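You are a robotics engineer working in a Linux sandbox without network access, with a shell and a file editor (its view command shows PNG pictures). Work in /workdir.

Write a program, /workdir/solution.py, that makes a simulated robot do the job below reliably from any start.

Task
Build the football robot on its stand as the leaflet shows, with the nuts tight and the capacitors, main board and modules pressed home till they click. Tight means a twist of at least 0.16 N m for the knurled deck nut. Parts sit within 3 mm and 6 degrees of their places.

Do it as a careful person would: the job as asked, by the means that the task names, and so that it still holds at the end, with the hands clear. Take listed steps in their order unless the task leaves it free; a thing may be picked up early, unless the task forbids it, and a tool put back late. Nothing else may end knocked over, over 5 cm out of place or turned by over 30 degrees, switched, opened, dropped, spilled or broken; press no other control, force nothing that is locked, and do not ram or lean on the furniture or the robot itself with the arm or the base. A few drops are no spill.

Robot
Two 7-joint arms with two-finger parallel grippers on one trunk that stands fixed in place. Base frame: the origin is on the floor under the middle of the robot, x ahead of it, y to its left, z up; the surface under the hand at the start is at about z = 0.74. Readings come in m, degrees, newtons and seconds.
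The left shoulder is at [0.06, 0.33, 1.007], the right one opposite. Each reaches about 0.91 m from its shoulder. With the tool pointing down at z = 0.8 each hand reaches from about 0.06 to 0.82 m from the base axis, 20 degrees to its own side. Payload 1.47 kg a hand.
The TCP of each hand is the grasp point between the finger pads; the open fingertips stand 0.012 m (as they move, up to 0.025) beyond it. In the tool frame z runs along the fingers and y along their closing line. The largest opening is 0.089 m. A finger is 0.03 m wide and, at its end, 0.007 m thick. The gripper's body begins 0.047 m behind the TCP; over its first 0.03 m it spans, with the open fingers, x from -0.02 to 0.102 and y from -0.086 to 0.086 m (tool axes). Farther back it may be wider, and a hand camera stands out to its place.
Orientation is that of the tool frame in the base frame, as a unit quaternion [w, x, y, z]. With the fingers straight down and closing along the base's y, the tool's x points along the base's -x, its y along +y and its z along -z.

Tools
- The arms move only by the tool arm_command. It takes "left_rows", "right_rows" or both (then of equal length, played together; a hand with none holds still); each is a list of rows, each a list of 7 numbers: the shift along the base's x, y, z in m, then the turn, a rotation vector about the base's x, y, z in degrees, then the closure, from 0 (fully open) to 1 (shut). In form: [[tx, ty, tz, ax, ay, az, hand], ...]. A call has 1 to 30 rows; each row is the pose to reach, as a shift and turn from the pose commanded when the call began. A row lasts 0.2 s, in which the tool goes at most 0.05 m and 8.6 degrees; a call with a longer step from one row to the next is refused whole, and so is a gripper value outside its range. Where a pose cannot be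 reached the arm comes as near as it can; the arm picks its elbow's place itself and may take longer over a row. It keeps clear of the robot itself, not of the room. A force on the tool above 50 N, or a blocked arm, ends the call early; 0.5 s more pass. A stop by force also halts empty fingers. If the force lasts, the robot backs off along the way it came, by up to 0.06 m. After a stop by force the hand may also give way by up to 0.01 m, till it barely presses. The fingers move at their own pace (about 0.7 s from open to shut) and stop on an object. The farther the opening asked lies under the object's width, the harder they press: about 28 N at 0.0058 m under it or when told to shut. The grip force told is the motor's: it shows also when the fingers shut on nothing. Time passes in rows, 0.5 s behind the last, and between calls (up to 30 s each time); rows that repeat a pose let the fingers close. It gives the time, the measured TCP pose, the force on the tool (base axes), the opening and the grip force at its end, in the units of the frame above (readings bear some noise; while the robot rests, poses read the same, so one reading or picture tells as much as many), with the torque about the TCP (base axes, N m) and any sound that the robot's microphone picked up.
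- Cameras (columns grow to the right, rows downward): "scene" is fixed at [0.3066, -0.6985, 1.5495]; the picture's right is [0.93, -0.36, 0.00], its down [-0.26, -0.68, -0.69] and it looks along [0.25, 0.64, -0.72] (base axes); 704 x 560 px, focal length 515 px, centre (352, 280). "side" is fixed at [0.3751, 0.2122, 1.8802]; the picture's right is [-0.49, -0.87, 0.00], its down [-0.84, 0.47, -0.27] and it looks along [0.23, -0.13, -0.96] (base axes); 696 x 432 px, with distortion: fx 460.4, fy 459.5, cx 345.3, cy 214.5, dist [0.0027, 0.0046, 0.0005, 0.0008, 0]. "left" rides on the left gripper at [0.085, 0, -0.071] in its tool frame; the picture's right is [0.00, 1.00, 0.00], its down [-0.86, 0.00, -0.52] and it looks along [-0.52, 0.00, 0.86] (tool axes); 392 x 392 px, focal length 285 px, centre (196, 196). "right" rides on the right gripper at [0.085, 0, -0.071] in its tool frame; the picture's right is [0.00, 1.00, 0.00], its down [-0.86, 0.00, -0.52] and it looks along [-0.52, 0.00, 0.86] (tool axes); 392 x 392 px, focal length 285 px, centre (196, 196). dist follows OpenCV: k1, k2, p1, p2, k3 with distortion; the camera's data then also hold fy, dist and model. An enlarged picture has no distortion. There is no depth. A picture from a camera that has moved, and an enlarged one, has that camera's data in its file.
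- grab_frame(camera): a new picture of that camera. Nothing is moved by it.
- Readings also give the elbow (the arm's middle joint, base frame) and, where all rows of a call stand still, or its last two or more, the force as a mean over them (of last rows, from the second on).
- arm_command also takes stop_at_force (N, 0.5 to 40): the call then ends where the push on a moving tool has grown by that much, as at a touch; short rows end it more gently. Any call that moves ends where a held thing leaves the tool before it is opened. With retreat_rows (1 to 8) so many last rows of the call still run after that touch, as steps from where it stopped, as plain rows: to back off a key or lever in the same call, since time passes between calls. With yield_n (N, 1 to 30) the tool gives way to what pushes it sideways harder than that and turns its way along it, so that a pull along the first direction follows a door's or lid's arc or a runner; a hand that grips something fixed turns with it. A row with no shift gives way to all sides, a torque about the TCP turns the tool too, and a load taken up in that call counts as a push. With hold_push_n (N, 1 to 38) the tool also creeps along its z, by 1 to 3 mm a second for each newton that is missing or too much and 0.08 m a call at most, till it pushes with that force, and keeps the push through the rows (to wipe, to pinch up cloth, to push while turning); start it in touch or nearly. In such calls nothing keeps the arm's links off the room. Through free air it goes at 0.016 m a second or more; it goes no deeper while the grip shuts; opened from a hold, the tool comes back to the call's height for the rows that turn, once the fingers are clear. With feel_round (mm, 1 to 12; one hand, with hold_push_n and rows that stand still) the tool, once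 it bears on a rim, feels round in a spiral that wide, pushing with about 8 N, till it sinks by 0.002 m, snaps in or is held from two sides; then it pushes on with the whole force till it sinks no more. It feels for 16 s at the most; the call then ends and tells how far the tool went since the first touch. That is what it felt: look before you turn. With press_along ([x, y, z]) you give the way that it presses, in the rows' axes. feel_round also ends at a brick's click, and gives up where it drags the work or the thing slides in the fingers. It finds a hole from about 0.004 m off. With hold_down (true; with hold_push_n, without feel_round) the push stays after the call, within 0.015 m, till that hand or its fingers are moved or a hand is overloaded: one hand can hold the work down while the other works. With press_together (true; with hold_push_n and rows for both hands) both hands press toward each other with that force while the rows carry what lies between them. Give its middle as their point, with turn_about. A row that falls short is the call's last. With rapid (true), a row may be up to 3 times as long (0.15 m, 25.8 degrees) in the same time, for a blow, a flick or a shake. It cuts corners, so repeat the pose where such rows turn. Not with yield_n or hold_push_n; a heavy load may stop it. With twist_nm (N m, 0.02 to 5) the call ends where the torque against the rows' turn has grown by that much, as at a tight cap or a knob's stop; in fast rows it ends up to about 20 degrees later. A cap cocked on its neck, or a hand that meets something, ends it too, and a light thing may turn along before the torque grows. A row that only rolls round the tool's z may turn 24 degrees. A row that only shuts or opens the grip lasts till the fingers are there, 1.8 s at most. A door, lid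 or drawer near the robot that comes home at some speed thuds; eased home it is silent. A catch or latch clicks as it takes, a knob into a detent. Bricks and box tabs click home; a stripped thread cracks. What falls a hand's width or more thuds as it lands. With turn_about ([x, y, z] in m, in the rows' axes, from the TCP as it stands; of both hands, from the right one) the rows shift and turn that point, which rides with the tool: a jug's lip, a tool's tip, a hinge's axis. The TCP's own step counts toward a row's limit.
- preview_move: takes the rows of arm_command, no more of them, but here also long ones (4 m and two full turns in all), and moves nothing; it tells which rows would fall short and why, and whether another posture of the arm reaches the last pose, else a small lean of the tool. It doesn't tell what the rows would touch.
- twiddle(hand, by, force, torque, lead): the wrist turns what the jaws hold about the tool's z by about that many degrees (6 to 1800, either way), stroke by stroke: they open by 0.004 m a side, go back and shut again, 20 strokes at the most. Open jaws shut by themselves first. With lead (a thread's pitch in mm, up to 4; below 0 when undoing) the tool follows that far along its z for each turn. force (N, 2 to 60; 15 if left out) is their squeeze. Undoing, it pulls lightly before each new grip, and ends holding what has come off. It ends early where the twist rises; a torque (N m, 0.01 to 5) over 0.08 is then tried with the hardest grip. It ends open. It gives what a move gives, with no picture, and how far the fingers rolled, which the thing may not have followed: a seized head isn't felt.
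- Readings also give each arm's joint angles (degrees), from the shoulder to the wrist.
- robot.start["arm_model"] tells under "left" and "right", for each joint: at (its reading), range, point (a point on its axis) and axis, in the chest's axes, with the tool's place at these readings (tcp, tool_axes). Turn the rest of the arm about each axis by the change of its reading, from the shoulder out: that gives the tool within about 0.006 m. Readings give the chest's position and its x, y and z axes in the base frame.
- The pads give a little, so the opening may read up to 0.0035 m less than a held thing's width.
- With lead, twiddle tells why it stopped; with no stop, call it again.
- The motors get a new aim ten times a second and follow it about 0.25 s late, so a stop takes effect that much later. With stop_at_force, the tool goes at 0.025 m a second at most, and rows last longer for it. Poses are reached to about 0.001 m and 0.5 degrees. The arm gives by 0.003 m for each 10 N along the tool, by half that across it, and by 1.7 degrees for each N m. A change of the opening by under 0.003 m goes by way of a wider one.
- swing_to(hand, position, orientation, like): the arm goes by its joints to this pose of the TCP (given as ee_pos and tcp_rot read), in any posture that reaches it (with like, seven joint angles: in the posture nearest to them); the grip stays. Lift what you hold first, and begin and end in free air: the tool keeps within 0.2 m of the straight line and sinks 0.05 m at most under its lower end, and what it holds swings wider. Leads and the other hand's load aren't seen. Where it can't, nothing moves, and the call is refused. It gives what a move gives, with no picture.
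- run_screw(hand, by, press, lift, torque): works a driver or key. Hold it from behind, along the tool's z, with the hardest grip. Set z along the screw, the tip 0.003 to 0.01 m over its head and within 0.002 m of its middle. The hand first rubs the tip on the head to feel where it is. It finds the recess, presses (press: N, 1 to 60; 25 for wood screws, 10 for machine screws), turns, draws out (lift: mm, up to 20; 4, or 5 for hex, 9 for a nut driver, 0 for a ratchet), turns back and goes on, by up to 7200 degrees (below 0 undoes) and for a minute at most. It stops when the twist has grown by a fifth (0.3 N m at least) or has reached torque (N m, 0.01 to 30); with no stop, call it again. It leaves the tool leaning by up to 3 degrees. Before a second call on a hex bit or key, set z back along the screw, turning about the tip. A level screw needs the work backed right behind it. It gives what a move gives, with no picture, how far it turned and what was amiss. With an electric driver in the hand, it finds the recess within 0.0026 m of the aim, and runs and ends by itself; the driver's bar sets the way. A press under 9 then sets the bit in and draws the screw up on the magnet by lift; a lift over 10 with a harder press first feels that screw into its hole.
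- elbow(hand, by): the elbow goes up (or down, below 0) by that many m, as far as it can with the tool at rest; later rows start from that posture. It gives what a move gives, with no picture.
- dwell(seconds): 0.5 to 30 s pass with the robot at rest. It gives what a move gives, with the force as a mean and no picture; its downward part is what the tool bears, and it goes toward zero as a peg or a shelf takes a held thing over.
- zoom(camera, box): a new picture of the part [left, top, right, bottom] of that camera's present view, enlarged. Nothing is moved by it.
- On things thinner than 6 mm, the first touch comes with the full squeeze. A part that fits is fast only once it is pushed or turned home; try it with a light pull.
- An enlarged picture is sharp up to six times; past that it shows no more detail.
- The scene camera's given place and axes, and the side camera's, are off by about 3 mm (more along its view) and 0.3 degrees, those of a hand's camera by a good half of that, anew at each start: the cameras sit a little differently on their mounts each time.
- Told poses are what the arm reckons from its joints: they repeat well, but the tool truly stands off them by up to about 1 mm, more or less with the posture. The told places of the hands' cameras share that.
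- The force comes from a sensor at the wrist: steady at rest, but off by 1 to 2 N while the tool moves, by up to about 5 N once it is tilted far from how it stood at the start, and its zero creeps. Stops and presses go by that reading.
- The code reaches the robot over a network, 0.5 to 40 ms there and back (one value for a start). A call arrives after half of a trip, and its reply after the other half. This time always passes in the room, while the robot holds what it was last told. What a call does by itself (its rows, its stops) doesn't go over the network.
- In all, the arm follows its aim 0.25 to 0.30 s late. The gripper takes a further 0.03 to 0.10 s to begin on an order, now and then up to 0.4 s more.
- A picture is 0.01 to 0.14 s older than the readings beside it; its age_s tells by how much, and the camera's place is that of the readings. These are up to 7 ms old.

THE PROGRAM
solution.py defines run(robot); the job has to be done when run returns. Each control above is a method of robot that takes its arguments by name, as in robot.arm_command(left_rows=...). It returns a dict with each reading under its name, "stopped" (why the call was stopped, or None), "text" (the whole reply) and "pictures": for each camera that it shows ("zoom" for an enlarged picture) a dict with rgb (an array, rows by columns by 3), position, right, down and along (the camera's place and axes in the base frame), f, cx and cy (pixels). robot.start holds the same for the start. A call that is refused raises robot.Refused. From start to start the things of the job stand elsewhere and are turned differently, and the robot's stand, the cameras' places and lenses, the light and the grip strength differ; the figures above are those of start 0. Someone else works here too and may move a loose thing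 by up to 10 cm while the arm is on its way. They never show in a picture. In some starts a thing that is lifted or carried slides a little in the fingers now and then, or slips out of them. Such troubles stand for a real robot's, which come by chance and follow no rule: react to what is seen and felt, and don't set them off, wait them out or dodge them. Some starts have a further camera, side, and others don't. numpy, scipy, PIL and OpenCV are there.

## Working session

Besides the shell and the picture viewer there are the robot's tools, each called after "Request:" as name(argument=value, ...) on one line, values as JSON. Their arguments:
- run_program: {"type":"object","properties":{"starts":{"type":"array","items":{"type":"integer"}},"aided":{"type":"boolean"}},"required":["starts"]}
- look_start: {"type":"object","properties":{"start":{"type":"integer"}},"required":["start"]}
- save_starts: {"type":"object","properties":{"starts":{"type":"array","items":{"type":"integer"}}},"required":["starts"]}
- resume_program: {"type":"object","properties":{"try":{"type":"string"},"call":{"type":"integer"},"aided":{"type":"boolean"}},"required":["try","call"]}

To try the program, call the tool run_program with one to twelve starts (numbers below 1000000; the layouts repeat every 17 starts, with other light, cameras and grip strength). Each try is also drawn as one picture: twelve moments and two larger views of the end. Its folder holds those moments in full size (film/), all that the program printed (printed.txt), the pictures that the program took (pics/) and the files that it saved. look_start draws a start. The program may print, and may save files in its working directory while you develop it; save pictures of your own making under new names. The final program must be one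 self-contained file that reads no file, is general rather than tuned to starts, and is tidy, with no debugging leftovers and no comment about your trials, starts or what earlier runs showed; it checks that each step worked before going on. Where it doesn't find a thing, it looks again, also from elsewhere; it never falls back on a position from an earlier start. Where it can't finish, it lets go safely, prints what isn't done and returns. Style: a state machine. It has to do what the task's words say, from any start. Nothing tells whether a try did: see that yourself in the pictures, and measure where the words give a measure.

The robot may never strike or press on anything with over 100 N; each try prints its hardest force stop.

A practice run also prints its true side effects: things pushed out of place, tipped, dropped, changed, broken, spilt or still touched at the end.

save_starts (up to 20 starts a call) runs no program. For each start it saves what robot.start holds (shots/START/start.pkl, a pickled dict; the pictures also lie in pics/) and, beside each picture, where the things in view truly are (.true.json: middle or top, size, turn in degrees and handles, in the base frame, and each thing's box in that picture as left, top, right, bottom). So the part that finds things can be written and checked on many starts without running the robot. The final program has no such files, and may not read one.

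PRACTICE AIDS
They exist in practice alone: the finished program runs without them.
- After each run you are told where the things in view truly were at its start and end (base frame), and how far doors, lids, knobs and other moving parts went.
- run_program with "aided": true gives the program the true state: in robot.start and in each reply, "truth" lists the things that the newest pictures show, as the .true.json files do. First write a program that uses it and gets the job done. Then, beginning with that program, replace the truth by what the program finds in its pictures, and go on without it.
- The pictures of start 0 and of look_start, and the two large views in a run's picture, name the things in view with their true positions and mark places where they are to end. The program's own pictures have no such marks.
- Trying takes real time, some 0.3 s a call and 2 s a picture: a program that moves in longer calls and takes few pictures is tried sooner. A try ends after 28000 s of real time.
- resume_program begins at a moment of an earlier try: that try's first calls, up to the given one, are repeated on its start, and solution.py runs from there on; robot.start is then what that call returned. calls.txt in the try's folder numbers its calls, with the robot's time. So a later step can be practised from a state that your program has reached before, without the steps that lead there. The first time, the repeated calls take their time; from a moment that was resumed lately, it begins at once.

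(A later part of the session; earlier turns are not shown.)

```bash
cd /workdir; wc -l src/*.py; ls runs | tail -30; free -m
```

```text
   249 src/10_geometry.py
    70 src/15_paints.py
   122 src/20_models.py
   369 src/30_vision.py
   223 src/35_finding.py
   221 src/40_hands.py
   258 src/50_planning.py
   509 src/60_job.py
  2021 total
013_start0
014_start0
015_start0
016_start1
016_start2
016_start3
016_start4
017_start2
018_start2
019_start2
020_start8
021_start10
021_start11
021_start12
021_start14
021_start15
021_start2
021_start3
021_start5
021_start6
021_start7
021_start8
021_start9
022_start10
022_start11
022_start2
022_start3
022_start5
022_start6
022_start7
               total        used        free      shared  buff/cache   available
Mem:            3984         333        3593          13         293        3651
Swap:              0           0           0
```

```bash
cd /workdir; cat src/60_job.py
```

```text
# ---------------------------------------------------------------- the job

State = enum.Enum("State", "CALIBRATE SURVEY CHOOSE INSPECT PLAN PICK STAGE ALIGN INSERT PRESS SCREW VERIFY REVIEW "
                           "RECOVER FINISH DONE")
PATIENCE = 20       # how often a state may come up for one step
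TWIST = 0.24        # N m, with a margin over what counts as tight
OVERVIEW = (46, 0, 346, 300)


def centred(held, grip):
    """The pose that a part takes in the tool frame as the fingers close on it."""
    meant = held @ grip.tool
    square = pose(meant[:3, 3] * [1, 0, 1]) @ swing(meant[:3, 1], Y) @ pose(rot=meant[:3, :3])
    return square @ inv(grip.tool)


class Job:
    """The state machine: each state is a method that returns the next state."""

    def __init__(self, robot):
        self.scene, self.hands = Scene(), [Hand(robot, "left"), Hand(robot, "right")]
        self.hand = self.hands[1]           # the one that has the table to itself
        self.thing = self.place = None      # the part in hand or next in turn, and where to look for it
        self.way = self.held = None         # the plan for it, and its pose in the tool frame while it is held
        self.fast = False                   # whether it has clicked home or been screwed tight
        self.visits, self.shunned = collections.Counter(), []

    def run(self):
        state = State.CALIBRATE
        while state is not State.DONE:
            state = self.advance(state)

    def advance(self, state):
        self.visits[self.step, state] += 1
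        if self.visits[self.step, state] > PATIENCE:
            state = State.FINISH
        try:
            return getattr(self, state.name.lower())()
        except Exception as trouble:
            print(f"{state.name.lower()}: {trouble}")
            self.log("trouble", trouble)
            return State.DONE if state is State.FINISH else State.RECOVER

    @property
    def steps(self):
        """The steps that are still to do."""
        return [step for step in STEPS if not any(thing.seated is step for thing in self.scene.things)]

    @property
    def step(self):
        return next(iter(self.steps), None)

    @property
    def chassis(self):
        return self.scene.all("chassis")[0]

    def seat(self, step, near):
        """The pose that a step's part is to have: of those that fit, the nearest to a given one."""
        seat = self.scene.all(step.host)[0].pose @ step.seat
        return min((seat @ turn(Z, 360 * k / step.ways) for k in range(step.ways)), key=lambda T: apart(T, near)[1])

    def tries(self, state):
        return self.visits[self.step, state]

    # -- getting about

    def use(self, hand):
        """Give the table to this hand."""
        if hand is not self.hand:
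            self.park()
        self.hand = hand
        if hand.tangle > 115:
            self.park()

    def park(self, tangle=80):
        """Take the hand out of the way, and there untangle an arm that is tangled more than that."""
        hand = self.hand
        for goal in (hand.rest, pose(np.r_[hand.pose[:2, 3], 1080], hand.pose[:3, :3])):
            if apart(hand.pose, hand.rest)[0] > 20:
                with contextlib.suppress(OutOfReach):
                    self.fly(goal)
        if hand.tangle > tangle or apart(hand.pose, hand.rest)[0] > 20:
            hand.swing_to_rest()

    def travel(self, goal):
        """Fly to a pose, by way of the resting place if the arm gets tangled."""
        try:
            self.fly(goal)
        except OutOfReach:
            if self.hand.tangle < 115:
                raise
            self.park()
            self.fly(goal)

    def fly(self, goal):
        """Up, across and down to a pose, over all that stands on the table."""
        hand, level = self.hand, self.scene.level(self.thing if self.held is not None else None) + 18
        riders = [(fingers(round(hand.opening)), np.eye(4)), (PALM, np.eye(4))]
        riders += [(self.thing.kind.shape, self.held)] if self.held is not None else []

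        def raised(T):
            for _ in range(3):
                T = hand.eased(shift(z=max(level - min(lowest(shape, T @ S) for shape, S in riders), 0)) @ T)
            return T

        hand.go(*map(raised, [hand.pose, *hand.route([goal], 150, 40)]), goal)

    def outlooks(self, hand, point, distance, count):
        """Poses from which the hand's camera sees a point from well different sides; they vary from look to look."""
        options, level, bodies, rng = [], self.scene.level() + 15, self.scene.bodies(), self.scene.rng
        tall = [thing.body for thing in self.scene.things if np.linalg.norm(thing.middle - point) > 0.6 * thing.kind.shape.radius]
        for yaw, pitch, lean in itertools.product(np.arange(rng.uniform(0, 20), 360, 20), (-24, -12, 6), (0, 15, 30, 45)):
            T = hand.leaned(viewing(point, yaw, pitch, distance), lean, point)
            eye = (T @ HAND_CAMERA)[:3, 3]
            slant, strain = angle(eye - point, Z), hand.strain(T)
            if strain < 0.9 and slant < 60 and lowest(fingers(89), T) > level:
                hidden = first_hit(tall, eye, unit(point - eye)[None])[0][0] < distance - 25
                cost = 0.4 * strain ** 2 + abs(slant - 36) / 40 + lean / 100 + hidden + rng.uniform(0, 0.15)
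                options.append((cost, eye - point, T))
        chosen = []
        while options and len(chosen) < count:
            best = min(range(len(options)), key=lambda k: options[k][0]
                       - sum(min(angle(options[k][1], sight), 60) for _, sight, _ in chosen) / 30)
            option = options.pop(best)
            if hand_gap(option[2], FULL_OPENING, bodies) > 20:
                chosen.append(option)
        return sorted((T for _, _, T in chosen), key=lambda T: hand.winding(T) * np.sign(-hand.winding(hand.pose)))

    def look_round(self, point, reach, distance, count, hand=None):
        """Pictures of what lies within reach of a point."""
        hand = hand or min(self.hands, key=lambda hand: np.linalg.norm(point - hand.shoulder) - 40 * (hand is self.hand))
        self.use(hand)
        hand.raise_elbow()
        if hand.opening < 20:
            hand.open_to(FULL_OPENING)
        pictures = []
        for T in self.outlooks(hand, point, distance, count):
            with contextlib.suppress(OutOfReach):
                self.travel(T)
            pictures.append(hand.close_up(point[None], reach))
        return pictures

    # -- finding things

    def calibrate(self):
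        """Find how each hand's camera sits; where the fingers do not stand out, try before other backgrounds."""
        for hand in self.hands:
            hand.open_to(FULL_OPENING)
            for y in (330, 440, 220):
                if hand.calibrate():
                    break
                self.use(hand)
                self.travel(tool_pose((480, y * hand.side, 1060), 90 * hand.side))
        return State.SURVEY

    def survey(self):
        """Sweep the table with each hand's camera, by another path each time."""
        pictures, sweep = [], sum(count for (_, state), count in self.visits.items() if state is State.SURVEY) - 1
        for hand in self.hands:
            self.use(hand)
            hand.open_to(FULL_OPENING)
            for k, y in enumerate((560, 455, 325, 195, 65)):
                x, lean = ((480, 10), (570, -1))[(k + sweep) % 2]
                camera = shift(x, (y - 20 * (sweep % 3)) * hand.side, 1185) @ turn(Y, -lean) @ tool_pose((0, 0, 0), 90 * hand.side, 17)
                with contextlib.suppress(OutOfReach):
                    self.travel(camera @ shift(*-HAND_CAMERA[:3, 3]))
                pictures += [hand.picture((0, 0, 236, 236)), hand.picture((156, 0, 392, 236))]
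            if hand is self.hands[0] and not self.scene.all("leaflet"):
                self.travel(tool_pose((540 - 15 * (sweep % 3), -10, 1120), 0, -30))
                pictures.append(hand.picture())
        self.scene.find_fixtures(pictures)
        if not self.scene.all("chassis"):
            return State.SURVEY
        self.scene.take_in(pictures)
        if not self.loose():
            self.scene.take_in(pictures, fallen=KINDS[self.step.name])
        return State.REVIEW

    def loose(self):
        return [thing for thing in self.scene.all(self.step.name) if not thing.seated]

    def choose(self):
        self.way = None
        if not self.steps or not self.loose() and self.tries(State.SURVEY) >= 4:
            return State.FINISH
        if not self.loose():
            return State.INSPECT if self.tries(State.INSPECT) else State.SURVEY
        seat = self.seat(self.step, np.eye(4))[:3, 3]
        self.place = min((thing.middle for thing in self.loose()), key=lambda place: np.linalg.norm(place - seat) - 20 * place[2]
                         + 900 * sum(np.linalg.norm(T[:3, 3] - place) < 45 for hand, T in self.shunned if hand is None))
        return State.INSPECT

    def inspect(self):
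        """Look closely at the part; where it is not there or does not lie as usual, look wider and for any way up."""
        kind, least = KINDS[self.step.name], LIKELY - 0.05 * (self.tries(State.INSPECT) - 1)
        for reach, distance in ((kind.shape.radius + 45, 270), (190, 400)):
            pictures = self.look_round(self.place, reach, distance, 3)
            for fallen in (None, kind):
                self.scene.take_in(pictures, around(self.place, reach), fallen)
                near = [thing for thing in self.loose() if np.linalg.norm(thing.middle - self.place) < reach - 20]
                thing = min(near, key=lambda thing: np.linalg.norm(thing.middle - self.place), default=None)
                if thing and thing.merit > SURE and not self.scene.missing(kind):
                    break
            if thing and thing.merit > least:
                well_seen = distance < 300 and np.linalg.norm(thing.middle - self.place) < 30
                self.thing, self.place = thing, thing.middle
                return State.PLAN if well_seen else State.INSPECT
        return State.SURVEY if self.tries(State.SURVEY) < 4 else State.CHOOSE

    def planner(self):
        return Planner(self.scene, self.hands, self.thing, self.step, self.shunned)

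    def plan(self):
        if self.thing.kind.shape.round:
            self.thing.pose = self.thing.pose @ turn(Z, heading(self.thing.pose[2, :2]))
        self.way = self.planner().plan()
        if self.way is None:
            self.shunned.append((None, pose(self.place)))
            return State.CHOOSE
        return State.PICK

    # -- handling

    def pick(self):
        hand, grip, thing = self.way.hand, self.way.grip, self.thing
        shape, others = thing.kind.shape, self.scene.bodies(thing)
        self.use(hand)
        hand.open_to(self.way.opening)
        self.travel(thing.pose @ grip.tool @ shift(z=-HOVER))
        picture = hand.close_up(apply(thing.pose, shape.corners))
        thing.pose, borne = refine(shape, thing.pose, [picture], (0.8, 0.8, 0.3, 0.3, 0.3, 0.1 if shape.round else 1), others)
        self.log("hover", borne, thing, picture)
        if borne < (0.4 if self.tries(State.PICK) < 5 else 0.25) * thing.borne:
            return State.INSPECT
        tool = thing.pose @ grip.tool
        if not hand.feel_to(tool @ shift(z=-8), tool, force=7):
            raise Trouble(f"the fingers met something on their way to the {thing.kind.name}")
        hand.settle(tool)
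        hand.open_to(0)
        self.log("grip", hand.opening, grip.width, hand.force)
        if not -3 < hand.opening - grip.width < 2:
            raise Trouble(f"the fingers closed to {hand.opening:.0f} mm on the {thing.kind.name}")
        self.held = centred(inv(hand.pose) @ thing.pose, grip)
        self.lift(LIFT)
        self.check_hold(0.8)
        return State.ALIGN if self.way.final else State.STAGE

    def lift(self, height):
        """Lift the held part straight up; if it is stuck, leave it."""
        start = self.hand.pose
        if not self.hand.feel_to(shift(z=height) @ start, force=14) and self.holds():
            self.hand.feel_to(start, force=18)
            self.let_go(6)
            raise Trouble(f"the {self.thing.kind.name} does not come up")

    def holds(self):
        return self.held is not None and self.hand.opening > max(self.way.grip.width - 9, 5)

    def check_hold(self, depth=0.4):
        """See that the part is still in the fingers, and how it sits there; its depth may be off by that much."""
        hand, thing, shape = self.hand, self.thing, self.thing.kind.shape
        if not self.holds():
            raise Trouble(f"the {thing.kind.name} has slipped out")
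        picture = hand.close_up(apply(hand.pose @ self.held, shape.corners), 10)
        tool = hand.tool_in(picture)

        def fit(held, slope, slide, *sigma):
            """The fit from a pose that has slid so far along the pads, at that slope to the fingers."""
            pivot = tool @ shift(z=tip_depth(hand.opening) - 6) @ turn(Y, slope)
            start = pose(slide * pivot[:3, 2]) @ tool @ held
            return refine(shape, start, [picture], (*sigma, 0.1 if shape.round else 0.5), self.scene.bodies(thing), pivot)

        T, borne = fit(self.held, 0, 0, 0.7, 0.4, depth, 0.4, 1.5)
        then, now = (heading(-S[2, [2, 0]]) for S in (thing.pose @ inv(self.held), tool))
        slid, borne_slid = max((fit(self.held, slope, slide, 1 + abs(slide) / 12, 0.4, 2.5, 0.5, 5) for slide in (-4, 0, 5, 10, 15)
                                for slope in np.linspace(then, now, 1 + round(abs(now - then) / 30))), key=lambda fit: fit[1])
        self.log("held", borne, offset(inv(tool) @ T, self.held), borne_slid, offset(inv(tool) @ slid, self.held), hand.opening, (picture, shape, T))
        if borne_slid > 1.12 * borne + 0.03:
            T, borne = fit(inv(tool) @ slid, 0, 0, 0.7, 0.4, 0.7, 0.4, 1.5)
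            self.log("SLID", borne, (picture, shape, T))
        self.held, thing.pose = inv(tool) @ T, T
        if borne < 0.17:
            raise Trouble(f"the {thing.kind.name} does not sit in the fingers as it should")
        return picture

    def let_go(self, extra):
        hand = self.hand
        self.thing.pose, self.held = hand.pose @ self.held, None
        self.place = self.thing.middle
        hand.open_to(hand.opening + extra)
        hand.go(hand.pose @ shift(z=-HOVER), pace=0.4)

    def stage(self):
        """Put the part down on the table, to grip it anew."""
        hand, goal = self.hand, self.way.goal
        self.travel(shift(z=28) @ goal @ inv(self.held))
        with contextlib.suppress(Trouble):
            self.check_hold()
        for force in (4, 6):
            if self.holds() and self.height() > 2.5:
                hand.feel_to(shift(z=-8) @ goal @ inv(self.held), force=force, stride=2)
                self.log("staged", hand.force, self.height())
        self.let_go(10)
        return State.INSPECT

    def refit(self, thing, pictures, width):
        """The level pose of the chassis or of a fitted part, as these pictures show it."""
        shape = CHASSIS if thing is self.chassis else thing.kind.shape
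        lean, spin = (1.0, 1.5) if thing.kind.name == "deck" else (0.1, 0.8)
        sigma = width, width, 0.35, lean, lean, spin * width
        T, borne = refine(shape, thing.pose, pictures, sigma, self.scene.bodies(thing))
        self.log(thing.kind.name, borne, offset(T, thing.pose), (pictures[-1], shape, T))
        return levelled(T, thing.pose[2, 3]) if borne > 0.25 else thing.pose

    def track(self, pictures, width):
        """Follow the robot that is being built as it shifts on its stand."""
        topmost = next((deck for deck in self.scene.all("deck") if deck.seated), self.chassis)
        move = self.refit(topmost, pictures, width) @ inv(topmost.pose)
        for thing in self.scene.things:
            if thing.seated or thing is self.chassis:
                thing.pose = move @ thing.pose
        for board in self.scene.all("board"):
            if board.seated:
                board.pose = self.refit(board, pictures, 0.4)

    def align(self):
        """Bring the part over its seat, and see the two together."""
        hand, step = self.hand, self.step
        self.travel(shift(z=step.rise) @ self.way.goal @ inv(self.held))
        self.check_hold()
        home = self.way.goal @ inv(self.held)
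        if max(apart(home, self.way.goal @ self.way.grip.tool)) > 3:
            if hand.strain(home) > 1 or hand_gap(home, hand.opening + 5, self.scene.bodies(self.thing)) < 0.3:
                raise Trouble(f"the {step.name} has slid too far to be fitted")
        if step.rise > step.entry + 20:
            hand.go(shift(z=step.rise) @ home, pace=0.4)
        if not hand.feel_to(shift(z=step.entry + 8) @ home, force=8):
            raise Trouble(f"the {step.name} met something above its seat")
        self.track([self.check_hold(), hand.picture(OVERVIEW)], 1.0)
        self.way.goal = self.seat(step, self.way.goal)
        return State.INSERT

    def height(self):
        """How high the held part is over the place where it is to be let go."""
        return (self.hand.pose @ self.held)[2, 3] - self.way.goal[2, 3]

    def insert(self):
        hand, step = self.hand, self.step
        home, enough = self.way.goal @ inv(self.held), 4 if step.finish == "rest" else step.entry - 2
        hand.settle(shift(z=step.entry + 4) @ home)
        hand.heard.clear()
        self.log("over", self.height(), offset(hand.pose, home))
        hand.feel_to(shift(z=-3) @ home, force=5, stride=1.5)
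        self.log("down", self.height(), offset(hand.pose, home), hand.force, bool(hand.stopped), hand.heard, hand.elbow.round())
        for radius in (3, 3)[:1 + (step.entry > 20)]:
            if self.holds() and self.height() > enough:
                hand.play([hand.pose] * 3, hold_push_n=12, feel_round=radius, press_along=[0, 0, -1])
                self.log("felt", self.height(), offset(hand.pose, home), hand.force, hand.text)
        if not self.holds() or self.height() > enough:
            raise Trouble(f"the {step.name} does not go in")
        self.fast = False
        if step.finish == "rest":
            self.let_go(5)
        return {"rest": State.VERIFY, "click": State.PRESS, "screw": State.SCREW}[step.finish]

    def press(self):
        """Press the part home: as it is held, or else with the shut fingertips."""
        hand, shape = self.hand, self.thing.kind.shape
        if self.held is not None:
            if not hand.clicked:
                hand.feel_to(shift(z=-18) @ hand.pose, force=15, stride=1.5)
            self.log("pressed", self.height(), hand.force, hand.stopped, hand.heard)
            self.let_go(5)
        if not hand.clicked:
            top = self.way.goal @ pose(shape.corners[:, 2].max() * Z, self.way.grip.tool[:3, :3]) @ shift(z=-tip_depth(0))
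            hand.open_to(0)
            self.travel(shift(z=self.step.entry + 8) @ top)
            hand.feel_to(shift(z=-25) @ top, force=32, stride=1.5)
            self.log("tips", offset(hand.pose, top), hand.force, hand.stopped, hand.heard)
            hand.go(shift(z=HOVER) @ top, pace=0.4)
            hand.open_to(self.way.opening)
        self.fast = hand.clicked
        return State.VERIFY

    def screw(self):
        """Run the nut down till it is tight; where it binds too soon, take it off again."""
        hand, grip = self.hand, self.way.grip
        square, turned = self.way.goal @ grip.tool, 0
        start = shift(z=self.height()) @ square
        self.thing.pose, self.held = self.way.goal, None
        if max(apart(hand.pose, start)) > 1.5:
            hand.open_to(grip.width + 8)
            hand.settle(start)
        while turned < 3600:
            turned += hand.twiddle(1800, TWIST)
            self.log("twiddle", turned, hand.pose[2, 3] - square[2, 3], hand.text)
            if hand.stopped:
                break
        self.fast = "torque asked" in str(hand.stopped) and turned > 1400
        if self.fast:
            hand.go(hand.pose @ shift(z=-HOVER), pace=0.4)
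            return State.VERIFY
        for _ in range(3):
            hand.twiddle(-1800, 2 * TWIST)
            self.log("undo", hand.pose[2, 3] - square[2, 3], hand.opening, hand.text)
            if hand.stopped:
                break
        self.held = inv(grip.tool)
        raise Trouble("the nut does not run down")

    # -- checking

    def sits(self, thing, step, pictures, width):
        """Whether these pictures show a part in its seat."""
        shape, seat = thing.kind.shape, self.seat(step, thing.pose)
        sigma = width, width, width, 2 * width, 2 * width, 0.1 if shape.round else 2 * width
        T, thing.borne = refine(shape, seat, pictures, sigma, self.scene.bodies(thing))
        distance, degrees = apart(T, seat)
        self.log("sits", thing.kind.name, thing.borne, offset(T, seat), (pictures[-1], shape, T))
        good = thing.borne > 0.24 and distance < 3 and degrees < 5.5
        thing.pose = levelled(T, seat[2, 3]) if good else T
        return good

    def look_over(self, count, hand=None):
        """Pictures of the robot from all round, and its pose by them."""
        pictures = self.look_round(self.chassis.pose[:3, 3] + 40 * Z, 105, 290, count, hand)
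        self.track(pictures, 1.5)
        return pictures

    def verify(self):
        """See that the part is in its seat: from where the hand is, or in doubt from all round."""
        step, thing = self.step, self.thing
        thing.pose = self.way.goal
        if step.finish == "screw" or not self.sits(thing, step, [self.hand.picture(OVERVIEW)], 1.0):
            thing.pose = self.way.goal
            if not self.sits(thing, step, self.look_over(3, self.hand), 1.5):
                if not self.fast:
                    print(f"verify: the {step.name} is not in its seat")
                    self.place = thing.middle
                    return State.PLAN if thing.borne > 0.4 else State.INSPECT
                thing.pose = self.seat(step, thing.pose)
        if step.finish == "click" and not self.fast:
            print(f"verify: the {step.name} has not been heard to click")
            if self.tries(State.PRESS) < 3:
                self.way.goal = thing.pose
                return State.PRESS
        thing.seated, self.shunned, self.way = step, [], None
        return State.REVIEW if self.step is None or self.step.name == "deck" else State.CHOOSE

    def review(self):
        """Look the robot over: a part that has left its seat has to be fitted again."""
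        covered = any(deck.seated for deck in self.scene.all("deck"))
        parts = [thing for thing in self.scene.things if thing.seated and thing.seated.finish == "rest"
                 and (not covered or thing.kind.name == "battery")]
        for _ in range(2):
            pictures = self.look_over(3)
            parts = [thing for thing in parts if not self.sits(thing, thing.seated, pictures, 1.5)]
            if not parts:
                break
        for thing in parts:
            print(f"review: the {thing.kind.name} has left its seat")
            thing.seated = None
        return State.CHOOSE

    # -- setbacks and the end

    def recover(self):
        """Get the hand free, and choose where to go on."""
        hand, way = self.hand, self.way
        hand.open_to(0 if self.held is not None else hand.opening + 8 * (hand.closure > 0.99))
        if way:
            self.shunned.append((way.hand, (self.thing.pose if self.held is None else way.goal) @ way.grip.tool))
        if self.holds():
            self.lift(max(self.step.rise - self.height(), 3) if way.final else 20)
            if way.final and self.tries(State.ALIGN) % 3:
                return State.ALIGN
            self.way = self.planner().put_down(hand, Grip(inv(self.held), way.grip.width))
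            if self.way and self.tries(State.RECOVER) < PATIENCE - 2:
                return State.STAGE
            self.way = way
            return State.FINISH
        if self.held is not None:
            self.place = np.r_[apply(hand.pose @ self.held, self.thing.kind.shape.middle)[:2], TABLE + 20]
            self.held = None
            self.scene.things.remove(self.thing)
        if lowest(fingers(round(hand.opening)), hand.pose) < self.scene.level():
            with contextlib.suppress(OutOfReach):
                hand.go(hand.pose @ shift(z=-45), pace=0.4)
        if self.tries(State.RECOVER) % 3 == 0:
            self.park(0)
        self.way = None
        return State.SURVEY if not self.scene.all("chassis") else State.INSPECT if way else State.CHOOSE

    def finish(self):
        """Let go of what is still held, take the hands away, and tell what is not done."""
        for step in self.steps:
            print(f"not done: {step}")
        if self.holds():
            self.hand.feel_to(shift(z=-200) @ self.hand.pose, force=4)
            self.let_go(10)
        self.park()
        return State.DONE

    def log(self, *what):
        pass


def run(robot):
    Job(robot).run()
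```

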